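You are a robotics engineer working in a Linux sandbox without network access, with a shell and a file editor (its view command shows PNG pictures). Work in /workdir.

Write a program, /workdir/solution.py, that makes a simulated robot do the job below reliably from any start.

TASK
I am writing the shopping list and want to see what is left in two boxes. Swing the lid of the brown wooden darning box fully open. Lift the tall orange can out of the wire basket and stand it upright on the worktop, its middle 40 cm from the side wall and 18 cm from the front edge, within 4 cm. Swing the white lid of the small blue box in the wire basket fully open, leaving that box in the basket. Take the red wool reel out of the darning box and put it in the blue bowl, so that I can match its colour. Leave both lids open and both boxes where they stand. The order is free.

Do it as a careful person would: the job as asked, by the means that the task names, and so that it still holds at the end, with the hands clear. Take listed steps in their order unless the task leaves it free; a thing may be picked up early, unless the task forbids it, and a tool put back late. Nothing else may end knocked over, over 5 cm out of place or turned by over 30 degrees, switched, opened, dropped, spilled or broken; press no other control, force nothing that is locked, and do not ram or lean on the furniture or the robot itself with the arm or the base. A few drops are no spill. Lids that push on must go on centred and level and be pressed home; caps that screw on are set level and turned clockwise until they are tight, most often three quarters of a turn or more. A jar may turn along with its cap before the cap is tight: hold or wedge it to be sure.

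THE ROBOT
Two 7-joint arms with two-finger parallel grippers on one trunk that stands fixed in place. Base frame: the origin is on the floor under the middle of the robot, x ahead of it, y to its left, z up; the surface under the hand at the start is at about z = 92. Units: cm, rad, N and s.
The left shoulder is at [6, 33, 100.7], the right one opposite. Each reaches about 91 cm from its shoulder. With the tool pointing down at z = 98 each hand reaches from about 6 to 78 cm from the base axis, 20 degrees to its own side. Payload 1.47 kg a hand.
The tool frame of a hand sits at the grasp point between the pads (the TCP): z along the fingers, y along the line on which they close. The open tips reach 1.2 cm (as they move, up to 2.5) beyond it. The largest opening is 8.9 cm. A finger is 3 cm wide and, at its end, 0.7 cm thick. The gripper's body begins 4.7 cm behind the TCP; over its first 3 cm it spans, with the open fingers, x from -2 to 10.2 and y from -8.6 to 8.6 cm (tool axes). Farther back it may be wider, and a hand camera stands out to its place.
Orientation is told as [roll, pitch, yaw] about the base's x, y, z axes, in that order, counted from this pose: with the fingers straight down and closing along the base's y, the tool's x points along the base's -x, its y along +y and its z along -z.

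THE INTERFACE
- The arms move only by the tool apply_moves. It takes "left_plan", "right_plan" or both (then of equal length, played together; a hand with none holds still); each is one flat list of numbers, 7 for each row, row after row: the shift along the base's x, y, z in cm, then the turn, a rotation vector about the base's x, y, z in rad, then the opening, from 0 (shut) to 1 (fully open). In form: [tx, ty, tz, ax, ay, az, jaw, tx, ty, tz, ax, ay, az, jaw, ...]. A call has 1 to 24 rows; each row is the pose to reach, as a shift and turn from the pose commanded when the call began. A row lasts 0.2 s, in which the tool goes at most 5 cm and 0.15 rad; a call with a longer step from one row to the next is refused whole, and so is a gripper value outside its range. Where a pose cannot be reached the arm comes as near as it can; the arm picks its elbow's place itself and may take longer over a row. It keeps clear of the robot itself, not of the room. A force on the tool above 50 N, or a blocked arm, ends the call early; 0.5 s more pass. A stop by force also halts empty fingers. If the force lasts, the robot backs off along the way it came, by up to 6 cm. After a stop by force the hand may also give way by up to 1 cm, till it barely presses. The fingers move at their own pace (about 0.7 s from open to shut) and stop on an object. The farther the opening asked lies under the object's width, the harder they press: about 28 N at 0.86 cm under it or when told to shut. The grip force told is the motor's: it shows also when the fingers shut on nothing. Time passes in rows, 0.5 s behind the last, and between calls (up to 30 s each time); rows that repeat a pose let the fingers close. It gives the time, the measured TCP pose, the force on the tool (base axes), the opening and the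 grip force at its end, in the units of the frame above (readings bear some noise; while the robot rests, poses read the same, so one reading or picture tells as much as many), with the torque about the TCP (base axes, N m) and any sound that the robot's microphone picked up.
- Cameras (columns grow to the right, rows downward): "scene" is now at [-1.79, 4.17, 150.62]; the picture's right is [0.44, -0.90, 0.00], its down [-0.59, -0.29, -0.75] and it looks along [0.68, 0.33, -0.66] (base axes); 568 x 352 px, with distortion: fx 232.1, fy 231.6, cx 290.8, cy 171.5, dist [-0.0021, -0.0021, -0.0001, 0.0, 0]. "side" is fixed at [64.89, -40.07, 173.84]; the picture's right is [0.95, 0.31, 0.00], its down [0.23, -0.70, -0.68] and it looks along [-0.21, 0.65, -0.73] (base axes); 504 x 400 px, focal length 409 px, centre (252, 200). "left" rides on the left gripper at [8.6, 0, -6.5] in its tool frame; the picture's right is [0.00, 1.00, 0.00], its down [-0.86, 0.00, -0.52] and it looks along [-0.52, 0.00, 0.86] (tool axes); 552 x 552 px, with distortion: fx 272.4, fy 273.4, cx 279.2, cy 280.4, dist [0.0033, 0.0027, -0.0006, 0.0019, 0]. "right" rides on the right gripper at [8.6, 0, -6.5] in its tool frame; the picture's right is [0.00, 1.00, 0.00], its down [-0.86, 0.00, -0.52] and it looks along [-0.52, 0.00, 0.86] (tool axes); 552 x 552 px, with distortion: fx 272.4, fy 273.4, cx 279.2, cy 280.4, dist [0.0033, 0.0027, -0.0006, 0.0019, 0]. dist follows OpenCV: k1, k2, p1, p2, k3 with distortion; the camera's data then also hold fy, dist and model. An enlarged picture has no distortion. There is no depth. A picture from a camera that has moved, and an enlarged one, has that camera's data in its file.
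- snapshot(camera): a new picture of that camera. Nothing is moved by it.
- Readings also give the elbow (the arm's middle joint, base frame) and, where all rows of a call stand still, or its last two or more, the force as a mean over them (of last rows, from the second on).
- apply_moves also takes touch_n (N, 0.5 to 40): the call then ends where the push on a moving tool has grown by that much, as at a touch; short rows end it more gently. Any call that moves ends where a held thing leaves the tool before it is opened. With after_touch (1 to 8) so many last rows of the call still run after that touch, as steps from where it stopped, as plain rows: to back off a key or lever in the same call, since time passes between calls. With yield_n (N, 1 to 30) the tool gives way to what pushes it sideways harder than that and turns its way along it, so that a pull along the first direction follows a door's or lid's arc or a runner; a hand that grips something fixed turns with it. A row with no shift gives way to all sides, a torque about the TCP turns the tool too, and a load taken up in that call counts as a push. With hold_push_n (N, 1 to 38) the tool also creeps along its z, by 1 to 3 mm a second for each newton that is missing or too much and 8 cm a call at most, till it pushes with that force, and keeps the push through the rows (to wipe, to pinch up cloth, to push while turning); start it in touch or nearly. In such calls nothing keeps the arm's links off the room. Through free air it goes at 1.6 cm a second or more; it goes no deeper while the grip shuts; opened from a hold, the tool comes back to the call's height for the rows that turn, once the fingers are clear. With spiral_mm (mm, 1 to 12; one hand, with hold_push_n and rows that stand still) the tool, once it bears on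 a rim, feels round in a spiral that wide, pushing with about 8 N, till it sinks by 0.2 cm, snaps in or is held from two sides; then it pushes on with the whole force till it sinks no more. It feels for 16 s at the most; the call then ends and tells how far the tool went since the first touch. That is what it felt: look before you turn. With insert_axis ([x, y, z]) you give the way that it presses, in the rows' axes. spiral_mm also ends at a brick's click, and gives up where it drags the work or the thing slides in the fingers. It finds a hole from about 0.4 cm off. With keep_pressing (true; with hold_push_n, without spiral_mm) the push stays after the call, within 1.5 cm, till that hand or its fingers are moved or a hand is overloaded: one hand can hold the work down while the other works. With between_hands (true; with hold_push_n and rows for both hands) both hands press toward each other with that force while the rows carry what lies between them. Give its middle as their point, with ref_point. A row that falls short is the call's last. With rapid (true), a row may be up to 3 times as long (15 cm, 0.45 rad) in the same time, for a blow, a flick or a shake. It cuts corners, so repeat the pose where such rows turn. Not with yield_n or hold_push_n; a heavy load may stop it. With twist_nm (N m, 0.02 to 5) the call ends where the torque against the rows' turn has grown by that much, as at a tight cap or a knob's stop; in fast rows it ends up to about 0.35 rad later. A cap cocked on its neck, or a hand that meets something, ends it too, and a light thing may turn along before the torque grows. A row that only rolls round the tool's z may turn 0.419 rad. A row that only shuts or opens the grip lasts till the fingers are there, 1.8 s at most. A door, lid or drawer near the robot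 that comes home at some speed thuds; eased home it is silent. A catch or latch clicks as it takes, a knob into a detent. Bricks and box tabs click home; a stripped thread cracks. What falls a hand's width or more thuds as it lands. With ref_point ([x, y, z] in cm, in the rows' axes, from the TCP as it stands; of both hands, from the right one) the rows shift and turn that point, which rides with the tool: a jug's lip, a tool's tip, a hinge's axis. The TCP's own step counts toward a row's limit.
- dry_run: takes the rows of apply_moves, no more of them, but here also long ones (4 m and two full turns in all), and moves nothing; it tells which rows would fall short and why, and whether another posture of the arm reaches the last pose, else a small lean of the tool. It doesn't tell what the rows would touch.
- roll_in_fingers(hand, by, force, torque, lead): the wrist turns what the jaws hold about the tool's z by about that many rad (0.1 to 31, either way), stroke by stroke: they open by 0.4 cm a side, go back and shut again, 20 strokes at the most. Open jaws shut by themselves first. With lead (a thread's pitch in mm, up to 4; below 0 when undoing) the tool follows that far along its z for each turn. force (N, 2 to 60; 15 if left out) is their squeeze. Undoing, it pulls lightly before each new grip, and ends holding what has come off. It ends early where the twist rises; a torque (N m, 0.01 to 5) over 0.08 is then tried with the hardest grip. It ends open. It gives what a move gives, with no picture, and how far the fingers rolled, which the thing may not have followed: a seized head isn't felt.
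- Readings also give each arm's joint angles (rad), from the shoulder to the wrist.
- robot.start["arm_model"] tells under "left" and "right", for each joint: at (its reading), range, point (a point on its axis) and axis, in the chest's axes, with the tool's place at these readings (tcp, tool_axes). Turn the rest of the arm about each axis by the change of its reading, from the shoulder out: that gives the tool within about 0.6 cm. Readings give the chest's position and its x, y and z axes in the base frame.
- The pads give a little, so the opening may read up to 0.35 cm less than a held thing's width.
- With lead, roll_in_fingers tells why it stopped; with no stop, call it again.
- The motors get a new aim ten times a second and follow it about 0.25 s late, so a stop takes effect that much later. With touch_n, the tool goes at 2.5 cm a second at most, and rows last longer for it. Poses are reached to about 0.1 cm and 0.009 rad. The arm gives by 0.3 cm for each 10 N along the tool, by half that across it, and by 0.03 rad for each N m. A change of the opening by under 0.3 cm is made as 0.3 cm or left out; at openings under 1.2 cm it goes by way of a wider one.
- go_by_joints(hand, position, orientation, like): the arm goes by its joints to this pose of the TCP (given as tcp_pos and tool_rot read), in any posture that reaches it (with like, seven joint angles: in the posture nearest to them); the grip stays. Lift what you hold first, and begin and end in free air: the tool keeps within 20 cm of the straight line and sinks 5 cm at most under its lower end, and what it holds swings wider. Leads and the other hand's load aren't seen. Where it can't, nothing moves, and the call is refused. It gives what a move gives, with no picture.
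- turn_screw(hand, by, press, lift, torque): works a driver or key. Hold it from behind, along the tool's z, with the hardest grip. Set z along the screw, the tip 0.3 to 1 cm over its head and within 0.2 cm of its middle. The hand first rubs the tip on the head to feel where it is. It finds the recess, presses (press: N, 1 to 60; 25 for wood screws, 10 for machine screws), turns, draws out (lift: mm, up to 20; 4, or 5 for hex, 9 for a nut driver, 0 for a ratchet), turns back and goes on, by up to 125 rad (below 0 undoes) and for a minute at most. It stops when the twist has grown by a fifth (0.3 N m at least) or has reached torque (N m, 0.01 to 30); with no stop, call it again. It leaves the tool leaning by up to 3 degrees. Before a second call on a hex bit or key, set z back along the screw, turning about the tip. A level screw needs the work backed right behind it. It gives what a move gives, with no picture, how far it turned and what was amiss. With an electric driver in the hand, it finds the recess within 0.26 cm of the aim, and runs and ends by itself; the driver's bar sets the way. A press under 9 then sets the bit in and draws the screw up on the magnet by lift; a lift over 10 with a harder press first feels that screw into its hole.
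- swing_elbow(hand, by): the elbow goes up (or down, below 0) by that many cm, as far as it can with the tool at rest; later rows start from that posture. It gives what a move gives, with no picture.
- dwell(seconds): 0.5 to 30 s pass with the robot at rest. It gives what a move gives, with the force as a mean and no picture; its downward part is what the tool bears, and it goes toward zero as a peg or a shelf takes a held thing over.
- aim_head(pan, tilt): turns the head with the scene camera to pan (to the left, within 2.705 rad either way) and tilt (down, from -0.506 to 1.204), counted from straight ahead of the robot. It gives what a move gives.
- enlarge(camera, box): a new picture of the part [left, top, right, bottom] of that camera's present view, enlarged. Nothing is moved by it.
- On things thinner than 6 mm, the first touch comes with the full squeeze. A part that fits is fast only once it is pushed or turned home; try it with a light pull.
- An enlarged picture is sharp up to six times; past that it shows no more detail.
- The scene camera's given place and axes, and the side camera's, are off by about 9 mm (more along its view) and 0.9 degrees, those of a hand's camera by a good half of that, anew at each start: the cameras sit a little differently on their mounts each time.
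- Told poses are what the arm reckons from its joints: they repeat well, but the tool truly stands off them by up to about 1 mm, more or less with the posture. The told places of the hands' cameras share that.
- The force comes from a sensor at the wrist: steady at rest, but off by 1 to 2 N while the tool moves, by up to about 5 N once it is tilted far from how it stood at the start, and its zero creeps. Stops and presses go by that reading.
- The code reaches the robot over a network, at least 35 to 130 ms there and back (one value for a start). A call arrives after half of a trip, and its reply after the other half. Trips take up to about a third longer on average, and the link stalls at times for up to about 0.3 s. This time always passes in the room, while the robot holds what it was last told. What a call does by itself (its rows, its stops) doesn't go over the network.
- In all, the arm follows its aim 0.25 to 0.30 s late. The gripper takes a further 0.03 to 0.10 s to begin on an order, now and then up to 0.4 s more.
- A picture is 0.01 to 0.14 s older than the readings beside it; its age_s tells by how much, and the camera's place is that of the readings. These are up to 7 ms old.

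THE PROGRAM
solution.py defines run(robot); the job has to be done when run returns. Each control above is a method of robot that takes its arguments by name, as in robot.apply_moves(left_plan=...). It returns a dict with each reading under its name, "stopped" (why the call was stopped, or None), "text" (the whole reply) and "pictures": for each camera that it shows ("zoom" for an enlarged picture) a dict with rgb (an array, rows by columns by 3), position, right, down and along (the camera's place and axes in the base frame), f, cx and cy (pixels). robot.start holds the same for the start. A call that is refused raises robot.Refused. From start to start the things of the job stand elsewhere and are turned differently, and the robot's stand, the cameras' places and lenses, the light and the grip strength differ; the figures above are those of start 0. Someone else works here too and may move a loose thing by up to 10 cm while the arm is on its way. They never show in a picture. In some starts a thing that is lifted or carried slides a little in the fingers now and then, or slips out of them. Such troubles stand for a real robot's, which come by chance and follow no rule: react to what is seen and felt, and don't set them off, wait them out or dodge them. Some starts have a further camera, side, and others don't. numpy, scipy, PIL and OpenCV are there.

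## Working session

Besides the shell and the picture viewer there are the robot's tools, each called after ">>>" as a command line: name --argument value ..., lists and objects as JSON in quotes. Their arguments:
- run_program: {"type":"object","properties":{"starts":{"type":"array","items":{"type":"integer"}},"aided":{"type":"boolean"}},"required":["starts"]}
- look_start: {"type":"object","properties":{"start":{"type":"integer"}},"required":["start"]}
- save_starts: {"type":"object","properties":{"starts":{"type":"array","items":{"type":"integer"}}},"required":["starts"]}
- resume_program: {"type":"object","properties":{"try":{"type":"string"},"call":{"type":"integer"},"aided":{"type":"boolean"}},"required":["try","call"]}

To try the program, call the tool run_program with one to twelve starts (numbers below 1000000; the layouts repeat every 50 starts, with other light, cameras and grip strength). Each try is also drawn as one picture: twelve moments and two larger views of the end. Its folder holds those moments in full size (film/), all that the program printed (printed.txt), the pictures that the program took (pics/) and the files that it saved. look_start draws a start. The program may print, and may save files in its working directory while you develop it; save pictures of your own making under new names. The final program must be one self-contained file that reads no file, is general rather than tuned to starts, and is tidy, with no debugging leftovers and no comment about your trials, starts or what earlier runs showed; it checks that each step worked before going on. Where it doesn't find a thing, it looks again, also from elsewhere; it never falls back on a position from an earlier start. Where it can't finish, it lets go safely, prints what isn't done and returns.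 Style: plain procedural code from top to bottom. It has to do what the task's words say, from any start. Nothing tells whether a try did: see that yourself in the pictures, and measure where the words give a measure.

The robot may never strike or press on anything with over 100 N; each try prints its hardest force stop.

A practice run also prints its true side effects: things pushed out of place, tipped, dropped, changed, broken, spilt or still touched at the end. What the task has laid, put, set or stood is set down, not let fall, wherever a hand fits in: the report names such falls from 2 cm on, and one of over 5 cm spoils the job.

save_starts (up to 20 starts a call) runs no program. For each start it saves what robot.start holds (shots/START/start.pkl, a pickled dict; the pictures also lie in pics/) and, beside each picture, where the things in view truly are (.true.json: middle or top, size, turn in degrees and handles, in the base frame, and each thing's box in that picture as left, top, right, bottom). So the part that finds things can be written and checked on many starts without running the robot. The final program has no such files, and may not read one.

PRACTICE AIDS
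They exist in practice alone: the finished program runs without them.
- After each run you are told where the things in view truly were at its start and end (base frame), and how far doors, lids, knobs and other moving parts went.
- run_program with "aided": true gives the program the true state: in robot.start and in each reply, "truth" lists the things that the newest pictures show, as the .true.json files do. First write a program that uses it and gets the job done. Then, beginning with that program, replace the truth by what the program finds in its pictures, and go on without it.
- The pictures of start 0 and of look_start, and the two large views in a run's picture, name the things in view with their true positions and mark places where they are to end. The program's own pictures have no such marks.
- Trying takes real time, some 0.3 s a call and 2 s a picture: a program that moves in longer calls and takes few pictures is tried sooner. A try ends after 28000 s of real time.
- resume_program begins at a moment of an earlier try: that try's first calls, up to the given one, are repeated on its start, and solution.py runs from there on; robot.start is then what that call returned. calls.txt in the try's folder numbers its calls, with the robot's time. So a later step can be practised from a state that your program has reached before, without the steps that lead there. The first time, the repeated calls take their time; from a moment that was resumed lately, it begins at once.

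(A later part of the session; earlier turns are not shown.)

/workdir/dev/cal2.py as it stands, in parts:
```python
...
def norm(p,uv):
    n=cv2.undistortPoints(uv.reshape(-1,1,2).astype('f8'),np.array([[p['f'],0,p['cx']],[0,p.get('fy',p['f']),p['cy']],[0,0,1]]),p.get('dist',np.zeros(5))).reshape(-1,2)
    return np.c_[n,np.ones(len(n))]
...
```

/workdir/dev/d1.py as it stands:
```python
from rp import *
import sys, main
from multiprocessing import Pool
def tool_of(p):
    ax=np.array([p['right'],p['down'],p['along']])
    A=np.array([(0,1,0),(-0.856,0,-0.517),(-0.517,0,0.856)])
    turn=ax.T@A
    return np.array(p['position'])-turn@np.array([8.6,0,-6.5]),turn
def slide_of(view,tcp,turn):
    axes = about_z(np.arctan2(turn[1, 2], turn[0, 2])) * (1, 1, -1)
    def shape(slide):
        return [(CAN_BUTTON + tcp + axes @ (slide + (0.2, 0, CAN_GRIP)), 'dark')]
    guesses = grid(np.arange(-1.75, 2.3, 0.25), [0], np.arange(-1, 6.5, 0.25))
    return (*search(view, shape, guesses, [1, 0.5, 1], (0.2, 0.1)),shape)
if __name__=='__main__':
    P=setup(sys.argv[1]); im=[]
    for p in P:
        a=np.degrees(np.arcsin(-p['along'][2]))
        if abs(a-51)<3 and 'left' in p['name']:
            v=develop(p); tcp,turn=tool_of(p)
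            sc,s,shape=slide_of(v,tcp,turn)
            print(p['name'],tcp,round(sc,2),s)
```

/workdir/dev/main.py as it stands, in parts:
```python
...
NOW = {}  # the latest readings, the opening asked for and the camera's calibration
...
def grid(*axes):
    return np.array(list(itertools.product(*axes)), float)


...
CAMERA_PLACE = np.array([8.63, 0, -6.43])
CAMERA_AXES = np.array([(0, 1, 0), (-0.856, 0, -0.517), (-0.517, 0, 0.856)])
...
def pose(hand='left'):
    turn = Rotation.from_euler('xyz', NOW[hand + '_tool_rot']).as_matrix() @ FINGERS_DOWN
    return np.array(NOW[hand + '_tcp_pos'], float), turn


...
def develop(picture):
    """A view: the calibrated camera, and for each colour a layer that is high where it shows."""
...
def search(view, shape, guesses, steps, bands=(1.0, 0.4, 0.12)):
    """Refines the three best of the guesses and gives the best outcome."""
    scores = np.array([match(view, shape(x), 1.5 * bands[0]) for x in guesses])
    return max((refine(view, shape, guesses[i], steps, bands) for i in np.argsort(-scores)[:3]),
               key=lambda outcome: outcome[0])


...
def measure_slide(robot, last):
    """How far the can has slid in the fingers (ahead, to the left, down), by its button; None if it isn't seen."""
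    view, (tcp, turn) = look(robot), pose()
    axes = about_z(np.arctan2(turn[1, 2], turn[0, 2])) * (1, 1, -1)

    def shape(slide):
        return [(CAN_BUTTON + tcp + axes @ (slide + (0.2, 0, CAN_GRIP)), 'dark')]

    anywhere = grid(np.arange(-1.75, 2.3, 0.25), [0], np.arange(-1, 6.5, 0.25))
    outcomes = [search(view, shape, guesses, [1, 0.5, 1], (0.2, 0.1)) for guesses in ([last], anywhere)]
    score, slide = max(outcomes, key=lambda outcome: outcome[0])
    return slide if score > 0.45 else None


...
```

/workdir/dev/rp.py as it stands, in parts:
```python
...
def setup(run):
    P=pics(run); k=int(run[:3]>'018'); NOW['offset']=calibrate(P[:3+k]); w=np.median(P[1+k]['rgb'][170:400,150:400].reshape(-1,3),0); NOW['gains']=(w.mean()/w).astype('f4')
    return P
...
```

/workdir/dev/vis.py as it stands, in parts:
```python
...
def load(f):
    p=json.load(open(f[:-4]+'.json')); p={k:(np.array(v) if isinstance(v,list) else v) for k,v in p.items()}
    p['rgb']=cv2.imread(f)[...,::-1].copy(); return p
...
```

View /workdir/dev/m.png

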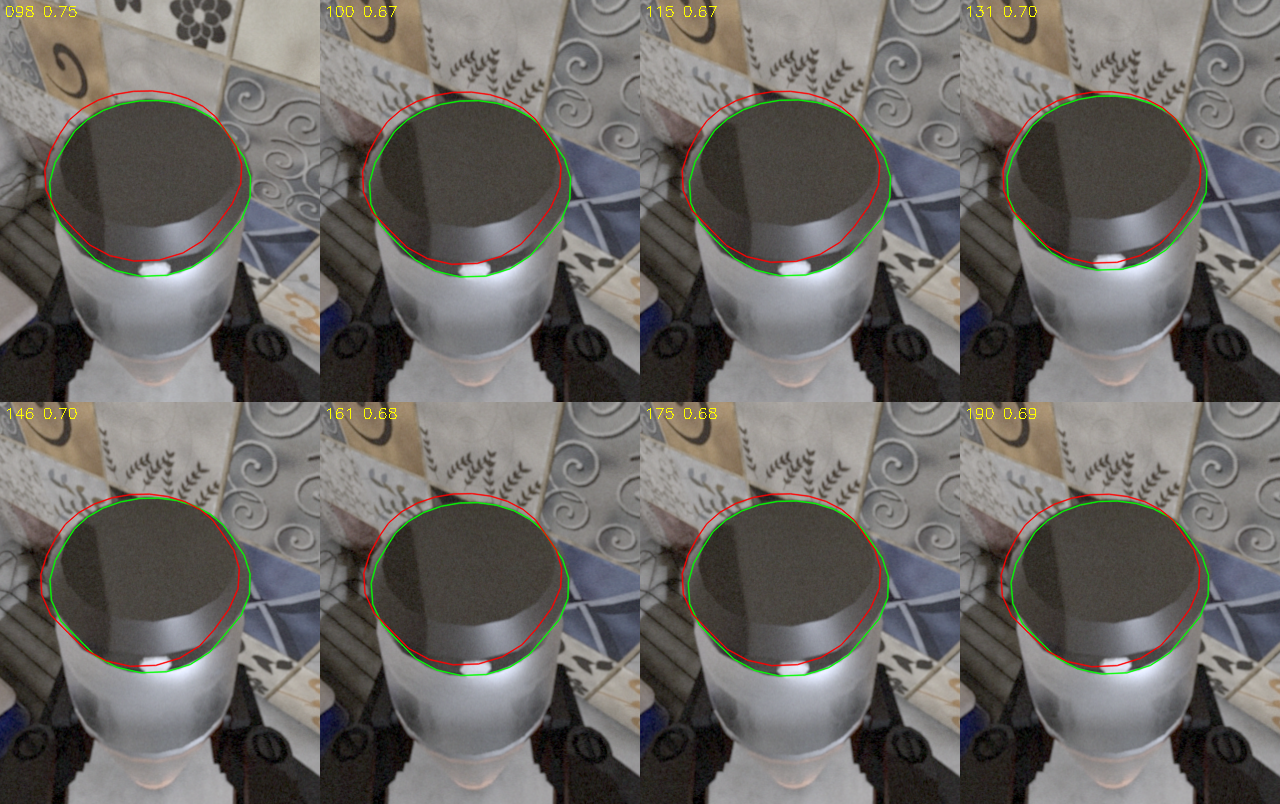

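```bash
cd /workdir/dev && cat > d6.py <<'EOF'
from d1 import *
import pickle
S=pickle.load(open(sorted(glob.glob('/workdir/shots/*/start.pkl'))[0],'rb'))
NOW.update(S); tcp,turn=pose(); p=S['pictures']['left']
print('told mount',turn.T@(np.array(p['position'])-tcp), (np.array([p['right'],p['down'],p['along']])@turn).round(4).tolist())
def exact(p):
    turn=np.array([p['right'],p['down'],p['along']]).T@CAMERA_AXES
    return np.array(p['position'])-turn@CAMERA_PLACE,turn
rng=np.random.default_rng(0)
for p in setup('030_start178'):
    if p['name'][:3] in ('100','115','131','146','161','175','190','204'):
        v=develop(p); tcp,turn=exact(p); o=[]
        for k in range(12):
            e=rng.normal(0,0.06,3)*(k>0)
            main.look=lambda robot: v; main.pose=lambda: (tcp+e,turn)
            s=main.measure_slide(None,np.zeros(3)); o.append('N' if s is None else 'S' if np.linalg.norm(s)>0.9 else '.')
        print(p['name'],''.join(o))
EOF
python d6.py
```

```text
told mount [ 8.61  0.06 -6.43] [[0.0004, 1.0, -0.001], [-0.8555, -0.0001, -0.5179], [-0.5179, 0.001, 0.8555]]
100_left ....N.N.....
115_left ...N.N...N.N
131_left ..N...N..N..
146_left ...N.NN.NNN.
161_left .....N......
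175_left ..N......NN.
190_left ..N..N...NNN
204_left ............
```

```bash
cd /workdir/dev && python - <<'EOF'
s=open('main.py').read()
old='''    anywhere = grid(np.arange(-1.75, 2.3, 0.25), [0], np.arange(-1, 6.5, 0.25))
    outcomes = [search(view, shape, guesses, [1, 0.5, 1], (0.2, 0.1)) for guesses in ([last], anywhere)]
'''
new='''    nearby = last + 0.15 * grid(range(-3, 4), range(-2, 3), range(-2, 3))
    anywhere = grid(np.arange(-1.75, 2.3, 0.25), [0], np.arange(-1, 6.5, 0.25))
    outcomes = [search(view, shape, nearby, [1, 1, 1], (0.1,)), search(view, shape, anywhere, [1, 0.5, 1], (0.2, 0.1))]
'''
assert old in s
open('main.py','w').write(s.replace(old,new))
EOF
cat > d7.py <<'EOF'
from d1 import *
import pickle,time
def exact(p):
    turn=np.array([p['right'],p['down'],p['along']]).T@CAMERA_AXES
    return np.array(p['position'])-turn@CAMERA_PLACE,turn
def one(run):
    rng=np.random.default_rng(1); out=[]; prevI=False
    for p in setup(run):
        a=np.degrees(np.arcsin(-p['along'][2])); z=p['position'][2]
        if abs(a-51)<3 and 'left' in p['name'] and not prevI:
            v=develop(p); tcp,turn=exact(p); res=[]
            n=16 if (run in('030_start178','027_start137') and tcp[2]<108 and tcp[0]>78) else 2
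            for k in range(n):
                e=rng.uniform(-0.2,0.2,3)*(k>0)
                main.look=lambda robot: v; main.pose=lambda: (tcp+e,turn)
                res.append(main.measure_slide(None,np.zeros(3)))
            out.append((run,p['name'],tcp,res))
        prevI=abs(a-61)<3 and z>121
    return out
if __name__=='__main__':
    runs=[os.path.basename(d) for r in ('024','025','026','027','028','029','030') for d in sorted(glob.glob(f'/workdir/runs/{r}_start*'))]
    with Pool(2) as pool: R=sum(pool.map(one,runs,1),[])
    print(len(R),'pictures',sum(len(r[3]) for r in R),'fits')
    for run,name,tcp,res in R:
        o=''.join('N' if s is None else 'S' if np.linalg.norm(s)>0.9 else '.' for s in res)
        if o.strip('.') or len(o)>2: print(run,name,tcp,o,res[0])
EOF
time OMP_NUM_THREADS=1 python d7.py
```

```text
2027 pictures 4250 fits
024_start143 097_left [ 79.78  56.76 111.55] NN None
025_start103 086_left [ 79.19  44.42 111.52] NN None
025_start111 086_left [ 79.17  53.73 111.7 ] NN None
025_start117 086_left [ 74.6  43.4 111.5] NN None
026_start127 137_left [ 49.5   40.53 107.37] SS [0.38 0.04 1.72]
027_start134 087_left [ 84.45  49.12 111.6 ] SS [ 0.79 -0.15  3.82]
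027_start137 099_left [ 79.51  39.18 107.28] ................ [ 0.12 -0.13  0.12]
027_start137 115_left [ 79.26  39.03 107.25] ................ [ 0.28 -0.2   0.01]
027_start137 130_left [ 79.22  39.12 107.19] ................ [ 0.22 -0.16 -0.  ]
027_start137 145_left [ 79.16  39.11 107.3 ] SSSSSSSSSSNSSSSS [ 0.53 -0.04  1.49]
028_start152 086_left [ 63.96  47.11 111.53] SS [ 0.14 -0.06  2.96]
028_start153 146_left [ 44.37  29.81 107.25] SS [ 1.34 -0.04  1.57]
028_start155 128_left [ 46.94  42.71 107.31] SS [ 0.32 -0.04  1.67]
028_start157 093_left [ 78.99  51.26 111.58] .S [ 0.71 -0.07  0.25]
028_start157 095_left [ 79.04  49.42 111.6 ] .S [ 0.72 -0.09  0.26]
028_start157 099_left [ 79.1   47.65 107.29] .S [ 0.81 -0.08  0.32]
028_start157 112_left [ 63.96  47.16 107.28] .S [ 0.71 -0.12  0.29]
028_start157 119_left [ 56.46  47.11 107.24] .S [ 0.71 -0.07  0.27]
028_start157 125_left [ 48.89  46.81 107.24] .S [ 0.72 -0.08  0.28]
029_start158 086_left [ 64.82  46.69 111.56] NN None
030_start178 100_left [ 84.85  38.18 107.21] ................ [-0.1  -0.13  0.06]
030_start178 115_left [ 84.85  38.1  107.2 ] ................ [-0.12 -0.15  0.05]
030_start178 131_left [ 84.88  38.21 107.26] ................ [-0.03 -0.08  0.02]
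030_start178 146_left [ 85.04  38.07 107.19] ................ [-0.02 -0.16  0.02]
030_start178 161_left [ 84.99  38.1  107.18] ................ [-0.05 -0.12  0.11]
030_start178 175_left [ 85.02  38.08 107.19] ................ [-0.07 -0.12  0.05]
030_start178 190_left [ 85.08  38.17 107.24] ................ [-0.   -0.15  0.09]
030_start178 204_left [ 85.04  38.15 107.2 ] ................ [-0.17 -0.05 -0.19]
030_start178 206_left [ 82.43  38.17 107.3 ] ................ [-0.16 -0.02 -0.18]
030_start178 208_left [ 79.89  38.2  107.23] ................ [-0.21 -0.05 -0.19]
real	5m47.766s
user	11m24.801s
sys	0m1.800s
```

```bash
cd /workdir && cp dev/main.py solution.py && python -m py_compile solution.py && md5sum solution.py && awk 'length>120' solution.py | wc -l && sed -n 964,980p solution.py
```

```text
8c2a95c82f685ef93237758ddc78d017  solution.py
0
# ---------------------------------------------------------------- the can

def measure_slide(robot, last):
    """How far the can has slid in the fingers (ahead, to the left, down), by its button; None if it isn't seen."""
    view, (tcp, turn) = look(robot), pose()
    axes = about_z(np.arctan2(turn[1, 2], turn[0, 2])) * (1, 1, -1)

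    def shape(slide):
        return [(CAN_BUTTON + tcp + axes @ (slide + (0.2, 0, CAN_GRIP)), 'dark')]

    nearby = last + 0.15 * grid(range(-3, 4), range(-2, 3), range(-2, 3))
    anywhere = grid(np.arange(-1.75, 2.3, 0.25), [0], np.arange(-1, 6.5, 0.25))
    outcomes = [search(view, shape, nearby, [1, 1, 1], (0.1,)), search(view, shape, anywhere, [1, 0.5, 1], (0.2, 0.1))]
    score, slide = max(outcomes, key=lambda outcome: outcome[0])
    return slide if score > 0.45 else None
```

>>> run_program --starts '[178,180,181,182,183,185,186,188,189,190,228,237]'

```text
start 178: the program ran to its end; ended at 183 s after 144 calls; force stops 0; side effects: none; picture: runs/031_start178/film.png
truly, at the start (base frame, cm): darning box lid middle [56.6, 3.3, 99.4], turned to -0.0 degrees (shut 0.0, open 105.0); deodorant can middle [84.6, 47.4, 102.5], turned -40.0 degrees; corner worktop top [55.0, 20.0, 92.0], turned -90.0 degrees; cotton bud box lid middle [77.1, 54.2, 99.9], turned to 24.3 degrees (shut 0.0, open 110.0); wool bowl top [71.0, 23.3, 92.5], turned -90.0 degrees; darning box middle [57.0, 3.3, 95.5], turned -90.0 degrees
truly, at the end (base frame, cm): darning box lid middle [67.2, 3.2, 106.7], turned to 105.0 degrees (shut 0.0, open 105.0); deodorant can middle [49.8, 29.5, 102.1], turned -28.0 degrees; corner worktop top [55.0, 20.0, 92.0], turned -90.0 degrees; cotton bud box lid middle [83.7, 54.3, 101.6], turned to 109.9 degrees (shut 0.0, open 110.0); darning wool reel middle [71.0, 23.2, 93.3], turned -104.0 degrees; wool bowl top [71.0, 23.3, 92.5], turned -90.0 degrees; deodorant can button middle [49.8, 29.5, 113.0], slid to -0.0 (shut 0.0, open 0.3); darning box middle [57.4, 3.3, 95.5], turned -91.0 degrees; darning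 wool reel middle [54.3, 5.9, 93.3], turned 57.0 degrees; darning wool reel middle [54.2, 0.5, 93.3], turned -20.0 degrees; darning wool reel middle [60.6, 5.8, 93.3], turned -122.0 degrees; darning wool reel middle [60.6, 0.6, 93.3], turned -15.0 degrees; darning wool reel middle [54.2, 11.7, 93.3], turned -124.0 degrees; darning wool reel middle [60.7, 11.6, 93.3], turned -41.0 degrees; darning wool reel middle [60.5, -5.2, 93.3], turned -141.0 degrees; hand soap bottle pump middle [90.2, 2.3, 108.4], slid to -0.0 (shut 0.0, open 1.3)
truly, parts that move: darning box lid turns from 0 (shut) to 105 (open) degrees: -0 at the start, -0 to 105 on the way, 105 at the end; cotton bud box lid turns from 0 (shut) to 110 (open) degrees: 24.3 at the start, 24.3 to 110 on the way, 109.9 at the end; deodorant can button slides from 0 (shut) to 3 (open) mm: -0 at the start, -0 to -0 on the way, -0 at the end; hand soap bottle pump slides from 0 (shut) to 13 (open) mm: -0 at the start, -0 to -0 on the way, -0 at the end; tap lever turns from 0 (shut) to 28 (open) degrees: -0 at the start, -0 to -0 on the way, -0 at the end; air freshener can button slides from 0 (shut) to 3 (open) mm: -0 at the start, -0 to -0 on the way, -0 at the end
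Done.

start 180: the program ran to its end; ended at 171 s after 140 calls; force stops 0; side effects: none; picture: runs/031_start180/film.png
truly, at the start (base frame, cm): darning box lid middle [56.6, -1.7, 99.4], turned to -0.0 degrees (shut 0.0, open 105.0); deodorant can middle [84.6, 42.4, 102.5], turned -40.0 degrees; corner worktop top [55.0, 20.0, 92.0], turned -90.0 degrees; cotton bud box lid middle [77.1, 49.2, 99.9], turned to 24.3 degrees (shut 0.0, open 110.0); wool bowl top [71.0, 18.3, 92.5], turned -90.0 degrees; darning box middle [57.0, -1.7, 95.5], turned -90.0 degrees
truly, at the end (base frame, cm): darning box lid middle [66.9, -1.8, 106.7], turned to 105.0 degrees (shut 0.0, open 105.0); deodorant can middle [49.6, 30.0, 102.1], turned -23.0 degrees; corner worktop top [55.0, 20.0, 92.0], turned -90.0 degrees; cotton bud box lid middle [83.6, 49.3, 101.6], turned to 110.0 degrees (shut 0.0, open 110.0); darning wool reel middle [71.1, 18.4, 93.3], turned -104.0 degrees; wool bowl top [71.0, 18.3, 92.5], turned -90.0 degrees; darning box middle [57.2, -1.7, 95.5], turned -90.0 degrees; darning wool reel middle [54.1, 0.9, 93.3], turned 58.0 degrees; darning wool reel middle [54.0, -4.5, 93.3], turned -19.0 degrees; darning wool reel middle [60.3, 0.8, 93.3], turned -122.0 degrees; darning wool reel middle [60.4, -4.4, 93.3], turned -14.0 degrees; darning wool reel middle [53.9, 6.7, 93.3], turned -123.0 degrees; darning wool reel middle [60.4, 6.6, 93.3], turned -41.0 degrees; darning wool reel middle [60.2, -10.2, 93.3], turned -140.0 degrees; deodorant can button middle [49.6, 30.0, 113.0], slid to -0.0 (shut 0.0, open 0.3); hand soap bottle pump middle [90.2, 2.3, 108.4], slid to -0.0 (shut 0.0, open 1.3)
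truly, parts that move: darning box lid turns from 0 (shut) to 105 (open) degrees: -0 at the start, -0 to 105 on the way, 105 at the end; cotton bud box lid turns from 0 (shut) to 110 (open) degrees: 24.3 at the start, 24.3 to 110 on the way, 110 at the end; deodorant can button slides from 0 (shut) to 3 (open) mm: -0 at the start, -0 to -0 on the way, -0 at the end; hand soap bottle pump slides from 0 (shut) to 13 (open) mm: -0 at the start, -0 to -0 on the way, -0 at the end; tap lever turns from 0 (shut) to 28 (open) degrees: -0 at the start, -0 to -0 on the way, -0 at the end; tap spout turns from 0 (shut) to -70 (open) degrees: 0 at the start, 0 to 0 on the way, 0 at the end; air freshener can button slides from 0 (shut) to 3 (open) mm: -0 at the start, -0 to -0 on the way, -0 at the end
Done.

start 181: the program ran to its end; ended at 181 s after 139 calls; force stops 0; side effects: none; picture: runs/031_start181/film.png
truly, at the start (base frame, cm): darning box lid middle [43.6, 8.0, 99.4], turned to -0.0 degrees (shut 0.0, open 105.0); deodorant can middle [71.6, 52.1, 102.5], turned -40.0 degrees; corner worktop top [50.0, 20.0, 92.0], turned -90.0 degrees; cotton bud box lid middle [64.1, 58.9, 99.9], turned to 24.3 degrees (shut 0.0, open 110.0); wool bowl top [58.0, 28.0, 92.5], turned -90.0 degrees; darning box middle [44.0, 8.0, 95.5], turned -90.0 degrees
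truly, at the end (base frame, cm): darning box lid middle [54.0, 8.0, 106.7], turned to 105.0 degrees (shut 0.0, open 105.0); deodorant can middle [44.8, 30.1, 102.1], turned -28.0 degrees; corner worktop top [50.0, 20.0, 92.0], turned -90.0 degrees; cotton bud box lid middle [70.6, 59.0, 101.6], turned to 110.0 degrees (shut 0.0, open 110.0); darning wool reel middle [57.9, 28.0, 93.3], turned -104.0 degrees; wool bowl top [58.0, 28.0, 92.5], turned -90.0 degrees; deodorant can button middle [44.8, 30.1, 113.0], slid to -0.0 (shut 0.0, open 0.3); darning box middle [44.2, 8.0, 95.5], turned -90.0 degrees; darning wool reel middle [41.1, 10.6, 93.3], turned 58.0 degrees; darning wool reel middle [41.1, 5.1, 93.3], turned -19.0 degrees; darning wool reel middle [47.4, 10.5, 93.3], turned -122.0 degrees; darning wool reel middle [47.4, 5.4, 93.3], turned -14.0 degrees; darning wool reel middle [40.9, 16.3, 93.3], turned -123.0 degrees; darning wool reel middle [47.4, 16.3, 93.3], turned -41.0 degrees; darning wool reel middle [47.4, -0.5, 93.3], turned -140.0 degrees; wool bowl middle [58.0, 28.0, 94.0], turned -90.0 degrees
truly, parts that move: darning box lid turns from 0 (shut) to 105 (open) degrees: -0 at the start, -0 to 105 on the way, 105 at the end; cotton bud box lid turns from 0 (shut) to 110 (open) degrees: 24.3 at the start, 24.3 to 110 on the way, 110 at the end; deodorant can button slides from 0 (shut) to 3 (open) mm: -0 at the start, -0 to -0 on the way, -0 at the end; air freshener can button slides from 0 (shut) to 3 (open) mm: -0 at the start, -0 to -0 on the way, -0 at the end; hand soap bottle pump slides from 0 (shut) to 13 (open) mm: -0 at the start, -0 to -0 on the way, -0 at the end
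Done.

start 182: the program ran to its end; ended at 173 s after 137 calls; force stops 0; side effects: none; picture: runs/031_start182/film.png
truly, at the start (base frame, cm): darning box lid middle [51.6, 3.0, 99.4], turned to -0.0 degrees (shut 0.0, open 105.0); deodorant can middle [79.6, 47.1, 102.5], turned -40.0 degrees; corner worktop top [50.0, 25.0, 92.0], turned -90.0 degrees; cotton bud box lid middle [72.1, 53.9, 99.9], turned to 24.3 degrees (shut 0.0, open 110.0); wool bowl top [66.0, 23.0, 92.5], turned -90.0 degrees; darning box middle [52.0, 3.0, 95.5], turned -90.0 degrees
truly, at the end (base frame, cm): darning box lid middle [62.0, 2.9, 106.7], turned to 105.0 degrees (shut 0.0, open 105.0); deodorant can middle [44.4, 35.1, 102.1], turned -21.0 degrees; corner worktop top [50.0, 25.0, 92.0], turned -90.0 degrees; cotton bud box lid middle [78.6, 54.0, 101.6], turned to 110.0 degrees (shut 0.0, open 110.0); darning wool reel middle [66.0, 23.2, 93.3], turned -104.0 degrees; wool bowl top [66.0, 23.0, 92.5], turned -90.0 degrees; darning box middle [52.2, 3.0, 95.5], turned -91.0 degrees; darning wool reel middle [49.1, 5.6, 93.3], turned 57.0 degrees; darning wool reel middle [49.0, 0.2, 93.3], turned -20.0 degrees; darning wool reel middle [55.4, 5.5, 93.3], turned -122.0 degrees; darning wool reel middle [55.4, 0.3, 93.3], turned -14.0 degrees; darning wool reel middle [48.9, 11.4, 93.3], turned -123.0 degrees; darning wool reel middle [55.5, 11.3, 93.3], turned -41.0 degrees; darning wool reel middle [55.3, -5.5, 93.3], turned -141.0 degrees; deodorant can button middle [44.4, 35.1, 113.0], slid to -0.0 (shut 0.0, open 0.3); china duck middle [77.0, 1.1, 98.5], turned -50.0 degrees
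truly, parts that move: darning box lid turns from 0 (shut) to 105 (open) degrees: -0 at the start, -0 to 105 on the way, 105 at the end; cotton bud box lid turns from 0 (shut) to 110 (open) degrees: 24.3 at the start, 24.3 to 110 on the way, 110 at the end; deodorant can button slides from 0 (shut) to 3 (open) mm: -0 at the start, -0 to -0 on the way, -0 at the end; hand soap bottle pump slides from 0 (shut) to 13 (open) mm: -0 at the start, -0 to -0 on the way, -0 at the end; tap lever turns from 0 (shut) to 28 (open) degrees: -0 at the start, -0 to -0 on the way, -0 at the end; tap spout turns from 0 (shut) to -70 (open) degrees: 0 at the start, 0 to 0 on the way, 0 at the end; air freshener can button slides from 0 (shut) to 3 (open) mm: -0 at the start, -0 to -0 on the way, -0 at the end
Done.

start 183: the program ran to its end; ended at 169 s after 139 calls; force stops 0; side effects: none; picture: runs/031_start183/film.png
truly, at the start (base frame, cm): darning box lid middle [46.6, 0.2, 99.4], turned to -0.0 degrees (shut 0.0, open 105.0); deodorant can middle [74.6, 44.3, 102.5], turned -40.0 degrees; corner worktop top [45.0, 20.0, 92.0], turned -90.0 degrees; cotton bud box lid middle [67.1, 51.1, 99.9], turned to 24.3 degrees (shut 0.0, open 110.0); wool bowl top [61.0, 20.2, 92.5], turned -90.0 degrees; darning box middle [47.0, 0.2, 95.5], turned -90.0 degrees
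truly, at the end (base frame, cm): darning box lid middle [56.9, 0.2, 106.7], turned to 105.0 degrees (shut 0.0, open 105.0); deodorant can middle [39.6, 30.0, 102.1], turned -28.0 degrees; corner worktop top [45.0, 20.0, 92.0], turned -90.0 degrees; cotton bud box lid middle [73.6, 51.2, 101.6], turned to 110.0 degrees (shut 0.0, open 110.0); darning wool reel middle [61.0, 20.3, 93.3], turned -103.0 degrees; wool bowl top [61.0, 20.2, 92.5], turned -90.0 degrees; darning box middle [47.2, 0.2, 95.5], turned -90.0 degrees; deodorant can button middle [39.6, 30.0, 113.0], slid to -0.0 (shut 0.0, open 0.3); darning wool reel middle [44.0, 2.7, 93.3], turned 58.0 degrees; darning wool reel middle [44.0, -2.7, 93.3], turned -19.0 degrees; darning wool reel middle [50.3, 2.7, 93.3], turned -122.0 degrees; darning wool reel middle [50.4, -2.4, 93.3], turned -14.0 degrees; darning wool reel middle [43.9, 8.5, 93.3], turned -123.0 degrees; darning wool reel middle [50.4, 8.5, 93.3], turned -41.0 degrees; darning wool reel middle [50.3, -8.3, 93.3], turned -140.0 degrees; hand soap bottle pump middle [80.2, 2.3, 108.4], slid to -0.0 (shut 0.0, open 1.3)
truly, parts that move: darning box lid turns from 0 (shut) to 105 (open) degrees: -0 at the start, -0 to 105 on the way, 105 at the end; cotton bud box lid turns from 0 (shut) to 110 (open) degrees: 24.3 at the start, 24.3 to 110 on the way, 110 at the end; deodorant can button slides from 0 (shut) to 3 (open) mm: -0 at the start, -0 to -0 on the way, -0 at the end; air freshener can button slides from 0 (shut) to 3 (open) mm: -0 at the start, -0 to -0 on the way, -0 at the end; hand soap bottle pump slides from 0 (shut) to 13 (open) mm: -0 at the start, -0 to -0 on the way, -0 at the end; tap lever turns from 0 (shut) to 28 (open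) degrees: -0 at the start, -0 to -0 on the way, -0 at the end
Done.

start 185: the program ran to its end; ended at 177 s after 141 calls; force stops 0; side effects: none; picture: runs/031_start185/film.png
truly, at the start (base frame, cm): darning box lid middle [45.4, 8.0, 99.4], turned to -0.0 degrees (shut 0.0, open 105.0); deodorant can middle [73.4, 52.1, 102.5], turned -40.0 degrees; corner worktop top [50.0, 20.0, 92.0], turned -90.0 degrees; cotton bud box lid middle [65.9, 58.9, 99.9], turned to 24.3 degrees (shut 0.0, open 110.0); wool bowl top [59.8, 28.0, 92.5], turned -90.0 degrees; darning box middle [45.8, 8.0, 95.5], turned -90.0 degrees
truly, at the end (base frame, cm): darning box lid middle [55.7, 7.9, 106.7], turned to 105.0 degrees (shut 0.0, open 105.0); deodorant can middle [44.7, 30.1, 102.1], turned -27.0 degrees; corner worktop top [50.0, 20.0, 92.0], turned -90.0 degrees; cotton bud box lid middle [72.6, 59.0, 101.6], turned to 110.0 degrees (shut 0.0, open 110.0); darning wool reel middle [59.9, 28.2, 93.3], turned -104.0 degrees; wool bowl top [59.8, 28.0, 92.5], turned -90.0 degrees; deodorant can button middle [44.7, 30.1, 113.0], slid to -0.0 (shut 0.0, open 0.3); darning box middle [45.9, 8.0, 95.5], turned -90.0 degrees; darning wool reel middle [42.8, 10.6, 93.3], turned 58.0 degrees; darning wool reel middle [42.8, 5.1, 93.3], turned -19.0 degrees; darning wool reel middle [49.1, 10.5, 93.3], turned -122.0 degrees; darning wool reel middle [49.2, 5.3, 93.3], turned -14.0 degrees; darning wool reel middle [42.6, 16.3, 93.3], turned -123.0 degrees; darning wool reel middle [49.1, 16.3, 93.3], turned -41.0 degrees; darning wool reel middle [49.0, -0.5, 93.3], turned -140.0 degrees; wool bowl middle [59.8, 28.0, 94.0], turned -90.0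 degrees
truly, parts that move: darning box lid turns from 0 (shut) to 105 (open) degrees: -0 at the start, -0 to 105 on the way, 105 at the end; cotton bud box lid turns from 0 (shut) to 110 (open) degrees: 24.3 at the start, 24.3 to 110 on the way, 110 at the end; deodorant can button slides from 0 (shut) to 3 (open) mm: -0 at the start, -0 to -0 on the way, -0 at the end; air freshener can button slides from 0 (shut) to 3 (open) mm: -0 at the start, -0 to -0 on the way, -0 at the end; hand soap bottle pump slides from 0 (shut) to 13 (open) mm: -0 at the start, -0 to -0 on the way, -0 at the end
Done.

start 186: the program ran to its end; ended at 167 s after 139 calls; force stops 0; side effects: none; picture: runs/031_start186/film.png
truly, at the start (base frame, cm): darning box lid middle [42.6, 13.0, 99.4], turned to -0.0 degrees (shut 0.0, open 105.0); deodorant can middle [70.6, 57.1, 102.5], turned -40.0 degrees; cotton bud box lid middle [63.1, 63.9, 99.9], turned to 24.3 degrees (shut 0.0, open 110.0); wool bowl top [57.0, 33.0, 92.5], turned -90.0 degrees; darning box middle [43.0, 13.0, 95.5], turned -90.0 degrees
truly, at the end (base frame, cm): darning box lid middle [53.0, 12.9, 106.7], turned to 105.0 degrees (shut 0.0, open 105.0); deodorant can middle [44.8, 34.6, 102.1], turned -28.0 degrees; corner worktop top [50.0, 25.0, 92.0], turned -90.0 degrees; cotton bud box lid middle [69.6, 64.0, 101.6], turned to 110.0 degrees (shut 0.0, open 110.0); darning wool reel middle [57.0, 32.9, 93.3], turned -104.0 degrees; wool bowl top [57.0, 33.0, 92.5], turned -90.0 degrees; deodorant can button middle [44.8, 34.6, 113.0], slid to -0.0 (shut 0.0, open 0.3); darning box middle [43.2, 13.0, 95.5], turned -90.0 degrees; darning wool reel middle [40.1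, 15.6, 93.3], turned 58.0 degrees; darning wool reel middle [40.0, 10.2, 93.3], turned -19.0 degrees; darning wool reel middle [46.4, 15.5, 93.3], turned -122.0 degrees; darning wool reel middle [46.4, 10.3, 93.3], turned -14.0 degrees; darning wool reel middle [39.9, 21.4, 93.3], turned -123.0 degrees; darning wool reel middle [46.3, 4.5, 93.3], turned -140.0 degrees; darning wool reel middle [46.4, 21.3, 93.3], turned -41.0 degrees; wool bowl middle [57.0, 33.0, 94.0], turned -90.0 degrees
truly, parts that move: darning box lid turns from 0 (shut) to 105 (open) degrees: -0 at the start, -0 to 105 on the way, 105 at the end; cotton bud box lid turns from 0 (shut) to 110 (open) degrees: 24.3 at the start, 24.3 to 110 on the way, 110 at the end; deodorant can button slides from 0 (shut) to 3 (open) mm: -0 at the start, -0 to -0 on the way, -0 at the end; air freshener can button slides from 0 (shut) to 3 (open) mm: -0 at the start, -0 to -0 on the way, -0 at the end; hand soap bottle pump slides from 0 (shut) to 13 (open) mm: -0 at the start, -0 to -0 on the way, -0 at the end
Done.

start 188: the program ran to its end; ended at 168 s after 140 calls; force stops 0; side effects: none; picture: runs/031_start188/film.png
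truly, at the start (base frame, cm): darning box lid middle [51.6, -1.5, 99.4], turned to -0.0 degrees (shut 0.0, open 105.0); deodorant can middle [79.6, 42.6, 102.5], turned -40.0 degrees; corner worktop top [50.0, 20.0, 92.0], turned -90.0 degrees; cotton bud box lid middle [72.1, 49.4, 99.9], turned to 24.3 degrees (shut 0.0, open 110.0); wool bowl top [66.0, 18.5, 92.5], turned -90.0 degrees; darning box middle [52.0, -1.5, 95.5], turned -90.0 degrees
truly, at the end (base frame, cm): darning box lid middle [61.9, -1.5, 106.7], turned to 105.0 degrees (shut 0.0, open 105.0); deodorant can middle [44.8, 29.9, 102.1], turned -25.0 degrees; corner worktop top [50.0, 20.0, 92.0], turned -90.0 degrees; cotton bud box lid middle [78.5, 49.5, 101.6], turned to 110.0 degrees (shut 0.0, open 110.0); darning wool reel middle [66.1, 18.5, 93.3], turned -104.0 degrees; wool bowl top [66.0, 18.5, 92.5], turned -90.0 degrees; darning box middle [52.1, -1.5, 95.5], turned -90.0 degrees; darning wool reel middle [49.0, 1.1, 93.3], turned 58.0 degrees; darning wool reel middle [48.9, -4.3, 93.3], turned -19.0 degrees; darning wool reel middle [55.3, 1.1, 93.3], turned -122.0 degrees; darning wool reel middle [55.3, -4.1, 93.3], turned -14.0 degrees; darning wool reel middle [48.8, 6.9, 93.3], turned -123.0 degrees; deodorant can button middle [44.8, 29.9, 113.0], slid to -0.0 (shut 0.0, open 0.3); darning wool reel middle [55.3, 6.8, 93.3], turned -41.0 degrees; darning wool reel middle [55.2, -10.0, 93.3], turned -140.0 degrees; hand soap bottle pump middle [85.2, 2.3, 108.4], slid to -0.0 (shut 0.0, open 1.3)
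truly, parts that move: darning box lid turns from 0 (shut) to 105 (open) degrees: -0 at the start, -0 to 105 on the way, 105 at the end; cotton bud box lid turns from 0 (shut) to 110 (open) degrees: 24.3 at the start, 24.3 to 110 on the way, 110 at the end; deodorant can button slides from 0 (shut) to 3 (open) mm: -0 at the start, -0 to -0 on the way, -0 at the end; hand soap bottle pump slides from 0 (shut) to 13 (open) mm: -0 at the start, -0 to -0 on the way, -0 at the end; tap lever turns from 0 (shut) to 28 (open) degrees: -0 at the start, -0 to -0 on the way, -0 at the end; tap spout turns from 0 (shut) to -70 (open) degrees: 0 at the start, 0 to 0 on the way, 0 at the end; air freshener can button slides from 0 (shut) to 3 (open) mm: -0 at the start, -0 to -0 on the way, -0 at the end
Done.

start 189: the program ran to its end; ended at 181 s after 139 calls; force stops 0; side effects: none; picture: runs/031_start189/film.png
truly, at the start (base frame, cm): darning box lid middle [46.6, 3.5, 99.4], turned to -0.0 degrees (shut 0.0, open 105.0); deodorant can middle [74.6, 47.6, 102.5], turned -40.0 degrees; corner worktop top [45.0, 25.0, 92.0], turned -90.0 degrees; cotton bud box lid middle [67.1, 54.4, 99.9], turned to 24.3 degrees (shut 0.0, open 110.0); wool bowl top [61.0, 23.5, 92.5], turned -90.0 degrees; darning box middle [47.0, 3.5, 95.5], turned -90.0 degrees; deodorant can button middle [74.6, 47.6, 113.4], slid to -0.0 (shut 0.0, open 0.3); cotton bud box middle [66.4, 54.4, 94.8], turned -89.0 degrees
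truly, at the end (base frame, cm): darning box lid middle [57.0, 3.4, 106.7], turned to 105.0 degrees (shut 0.0, open 105.0); deodorant can middle [39.9, 34.4, 102.1], turned -24.0 degrees; corner worktop top [45.0, 25.0, 92.0], turned -90.0 degrees; cotton bud box lid middle [73.6, 54.5, 101.6], turned to 110.0 degrees (shut 0.0, open 110.0); darning wool reel middle [61.0, 23.5, 93.3], turned -104.0 degrees; wool bowl top [61.0, 23.5, 92.5], turned -90.0 degrees; darning box middle [47.2, 3.5, 95.5], turned -90.0 degrees; darning wool reel middle [44.1, 6.1, 93.3], turned 57.0 degrees; darning wool reel middle [44.0, 0.7, 93.3], turned -19.0 degrees; darning wool reel middle [50.4, 6.0, 93.3], turned -122.0 degrees; darning wool reel middle [50.4, 0.9, 93.3], turned -14.0 degrees; deodorant can button middle [39.9, 34.4, 113.0], slid to -0.0 (shut 0.0, open 0.3); darning wool reel middle [43.9, 11.9, 93.3], turned -123.0 degrees; darning wool reel middle [50.5, 11.8, 93.3], turned -41.0 degrees; darning wool reel middle [50.3, -5.0, 93.3], turned -140.0 degrees; hand soap bottle pump middle [80.2, 7.3, 108.4], slid to -0.0 (shut 0.0, open 1.3)
truly, parts that move: darning box lid turns from 0 (shut) to 105 (open) degrees: -0 at the start, -0 to 105 on the way, 105 at the end; cotton bud box lid turns from 0 (shut) to 110 (open) degrees: 24.3 at the start, 24.3 to 110 on the way, 110 at the end; deodorant can button slides from 0 (shut) to 3 (open) mm: -0 at the start, -0 to -0 on the way, -0 at the end; air freshener can button slides from 0 (shut) to 3 (open) mm: -0 at the start, -0 to -0 on the way, -0 at the end; hand soap bottle pump slides from 0 (shut) to 13 (open) mm: -0 at the start, -0 to -0 on the way, -0 at the end; tap lever turns from 0 (shut) to 28 (open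) degrees: -0 at the start, -0 to -0 on the way, -0 at the end; tap spout turns from 0 (shut) to -70 (open) degrees: 0 at the start, 0 to 0 on the way, 0 at the end
Done.

start 190: the program ran to its end; ended at 169 s after 139 calls; force stops 0; side effects: none; picture: runs/031_start190/film.png
truly, at the start (base frame, cm): darning box lid middle [51.6, 4.4, 99.4], turned to -0.0 degrees (shut 0.0, open 105.0); deodorant can middle [79.6, 48.5, 102.5], turned -40.0 degrees; corner worktop top [50.0, 25.0, 92.0], turned -90.0 degrees; cotton bud box lid middle [72.1, 55.3, 99.9], turned to 24.3 degrees (shut 0.0, open 110.0); wool bowl top [66.0, 24.4, 92.5], turned -90.0 degrees; darning box middle [52.0, 4.4, 95.5], turned -90.0 degrees
truly, at the end (base frame, cm): darning box lid middle [61.9, 4.4, 106.7], turned to 105.0 degrees (shut 0.0, open 105.0); deodorant can middle [44.8, 34.9, 102.1], turned -25.0 degrees; corner worktop top [50.0, 25.0, 92.0], turned -90.0 degrees; cotton bud box lid middle [78.7, 55.4, 101.6], turned to 110.0 degrees (shut 0.0, open 110.0); darning wool reel middle [65.9, 24.4, 93.3], turned -108.0 degrees; wool bowl top [66.0, 24.4, 92.5], turned -90.0 degrees; darning box middle [52.1, 4.4, 95.5], turned -90.0 degrees; darning wool reel middle [49.0, 7.0, 93.3], turned 58.0 degrees; darning wool reel middle [48.9, 1.6, 93.3], turned -19.0 degrees; darning wool reel middle [55.3, 7.0, 93.3], turned -122.0 degrees; darning wool reel middle [55.3, 1.8, 93.3], turned -14.0 degrees; deodorant can button middle [44.8, 34.9, 113.0], slid to -0.0 (shut 0.0, open 0.3); darning wool reel middle [48.8, 12.8, 93.3], turned -123.0 degrees; darning wool reel middle [55.4, 12.8, 93.3], turned -41.0 degrees; darning wool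 reel middle [55.2, -4.1, 93.3], turned -140.0 degrees; hand soap bottle pump middle [85.2, 7.3, 108.4], slid to -0.0 (shut 0.0, open 1.3)
truly, parts that move: darning box lid turns from 0 (shut) to 105 (open) degrees: -0 at the start, -0 to 105 on the way, 105 at the end; cotton bud box lid turns from 0 (shut) to 110 (open) degrees: 24.3 at the start, 24.3 to 110 on the way, 110 at the end; deodorant can button slides from 0 (shut) to 3 (open) mm: -0 at the start, -0 to -0 on the way, -0 at the end; hand soap bottle pump slides from 0 (shut) to 13 (open) mm: -0 at the start, -0 to -0 on the way, -0 at the end; tap lever turns from 0 (shut) to 28 (open) degrees: -0 at the start, -0 to -0 on the way, -0 at the end; tap spout turns from 0 (shut) to -70 (open) degrees: 0 at the start, 0 to 0 on the way, 0 at the end; air freshener can button slides from 0 (shut) to 3 (open) mm: -0 at the start, -0 to -0 on the way, -0 at the end
Done.

start 228: the program ran to its end; ended at 177 s after 144 calls; force stops 0; side effects: none; picture: runs/031_start228/film.png
truly, at the start (base frame, cm): darning box lid middle [56.6, 3.3, 99.4], turned to -0.0 degrees (shut 0.0, open 105.0); deodorant can middle [84.6, 47.4, 102.5], turned -40.0 degrees; corner worktop top [55.0, 20.0, 92.0], turned -90.0 degrees; cotton bud box lid middle [77.1, 54.2, 99.9], turned to 24.3 degrees (shut 0.0, open 110.0); wool bowl top [71.0, 23.3, 92.5], turned -90.0 degrees; darning box middle [57.0, 3.3, 95.5], turned -90.0 degrees
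truly, at the end (base frame, cm): darning box lid middle [67.0, 3.2, 106.7], turned to 105.0 degrees (shut 0.0, open 105.0); deodorant can middle [49.9, 29.8, 102.1], turned -27.0 degrees; corner worktop top [55.0, 20.0, 92.0], turned -90.0 degrees; cotton bud box lid middle [83.6, 54.3, 101.6], turned to 110.0 degrees (shut 0.0, open 110.0); darning wool reel middle [71.0, 23.2, 93.3], turned -104.0 degrees; wool bowl top [71.0, 23.3, 92.5], turned -90.0 degrees; deodorant can button middle [49.9, 29.8, 113.0], slid to -0.0 (shut 0.0, open 0.3); darning box middle [57.2, 3.3, 95.5], turned -90.0 degrees; darning wool reel middle [54.1, 5.9, 93.3], turned 58.0 degrees; darning wool reel middle [54.0, 0.5, 93.3], turned -19.0 degrees; darning wool reel middle [60.3, 5.8, 93.3], turned -122.0 degrees; darning wool reel middle [60.4, 0.7, 93.3], turned -14.0 degrees; darning wool reel middle [53.9, 11.7, 93.3], turned -123.0 degrees; darning wool reel middle [60.3, -5.2, 93.3], turned -140.0 degrees; darning wool reel middle [60.4, 11.6, 93.3], turned -41.0 degrees; hand soap bottle pump middle [90.2, 2.3, 108.4], slid to -0.0 (shut 0.0, open 1.3)
truly, parts that move: darning box lid turns from 0 (shut) to 105 (open) degrees: -0 at the start, -0 to 105 on the way, 105 at the end; cotton bud box lid turns from 0 (shut) to 110 (open) degrees: 24.3 at the start, 24.3 to 110 on the way, 110 at the end; deodorant can button slides from 0 (shut) to 3 (open) mm: -0 at the start, -0 to -0 on the way, -0 at the end; hand soap bottle pump slides from 0 (shut) to 13 (open) mm: -0 at the start, -0 to -0 on the way, -0 at the end; tap lever turns from 0 (shut) to 28 (open) degrees: -0 at the start, -0 to -0 on the way, -0 at the end; air freshener can button slides from 0 (shut) to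 3 (open) mm: -0 at the start, -0 to -0 on the way, -0 at the end
Done.

start 237: the program ran to its end; ended at 174 s after 143 calls; force stops 0; side effects: none; picture: runs/031_start237/film.png
truly, at the start (base frame, cm): darning box lid middle [51.6, 4.5, 99.4], turned to -0.0 degrees (shut 0.0, open 105.0); deodorant can middle [79.6, 48.6, 102.5], turned -40.0 degrees; corner worktop top [50.0, 20.0, 92.0], turned -90.0 degrees; cotton bud box lid middle [72.1, 55.4, 99.9], turned to 24.3 degrees (shut 0.0, open 110.0); wool bowl top [66.0, 24.5, 92.5], turned -90.0 degrees; darning box middle [52.0, 4.5, 95.5], turned -90.0 degrees
truly, at the end (base frame, cm): darning box lid middle [62.0, 4.5, 106.7], turned to 105.0 degrees (shut 0.0, open 105.0); deodorant can middle [45.1, 29.8, 102.1], turned -28.0 degrees; corner worktop top [50.0, 20.0, 92.0], turned -90.0 degrees; cotton bud box lid middle [78.6, 55.5, 101.6], turned to 110.0 degrees (shut 0.0, open 110.0); darning wool reel middle [66.0, 24.5, 93.3], turned -103.0 degrees; wool bowl top [66.0, 24.5, 92.5], turned -90.0 degrees; deodorant can button middle [45.1, 29.8, 113.0], slid to -0.0 (shut 0.0, open 0.3); darning box middle [52.2, 4.5, 95.5], turned -90.0 degrees; darning wool reel middle [49.1, 7.1, 93.3], turned 58.0 degrees; darning wool reel middle [49.0, 1.7, 93.3], turned -19.0 degrees; darning wool reel middle [55.4, 7.1, 93.3], turned -122.0 degrees; darning wool reel middle [55.4, 1.9, 93.3], turned -14.0 degrees; darning wool reel middle [48.9, 12.9, 93.3], turned -123.0 degrees; darning wool reel middle [55.4, 12.8, 93.3], turned -41.0 degrees; darning wool reel middle [55.3, -4.0, 93.3], turned -140.0 degrees; hand soap bottle pump middle [85.2, 2.3, 108.4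], slid to -0.0 (shut 0.0, open 1.3)
truly, parts that move: darning box lid turns from 0 (shut) to 105 (open) degrees: -0 at the start, -0 to 105 on the way, 105 at the end; cotton bud box lid turns from 0 (shut) to 110 (open) degrees: 24.3 at the start, 24.3 to 110 on the way, 110 at the end; deodorant can button slides from 0 (shut) to 3 (open) mm: -0 at the start, -0 to -0 on the way, -0 at the end; hand soap bottle pump slides from 0 (shut) to 13 (open) mm: -0 at the start, -0 to -0 on the way, -0 at the end; air freshener can button slides from 0 (shut) to 3 (open) mm: -0 at the start, -0 to -0 on the way, -0 at the end
Done.
```

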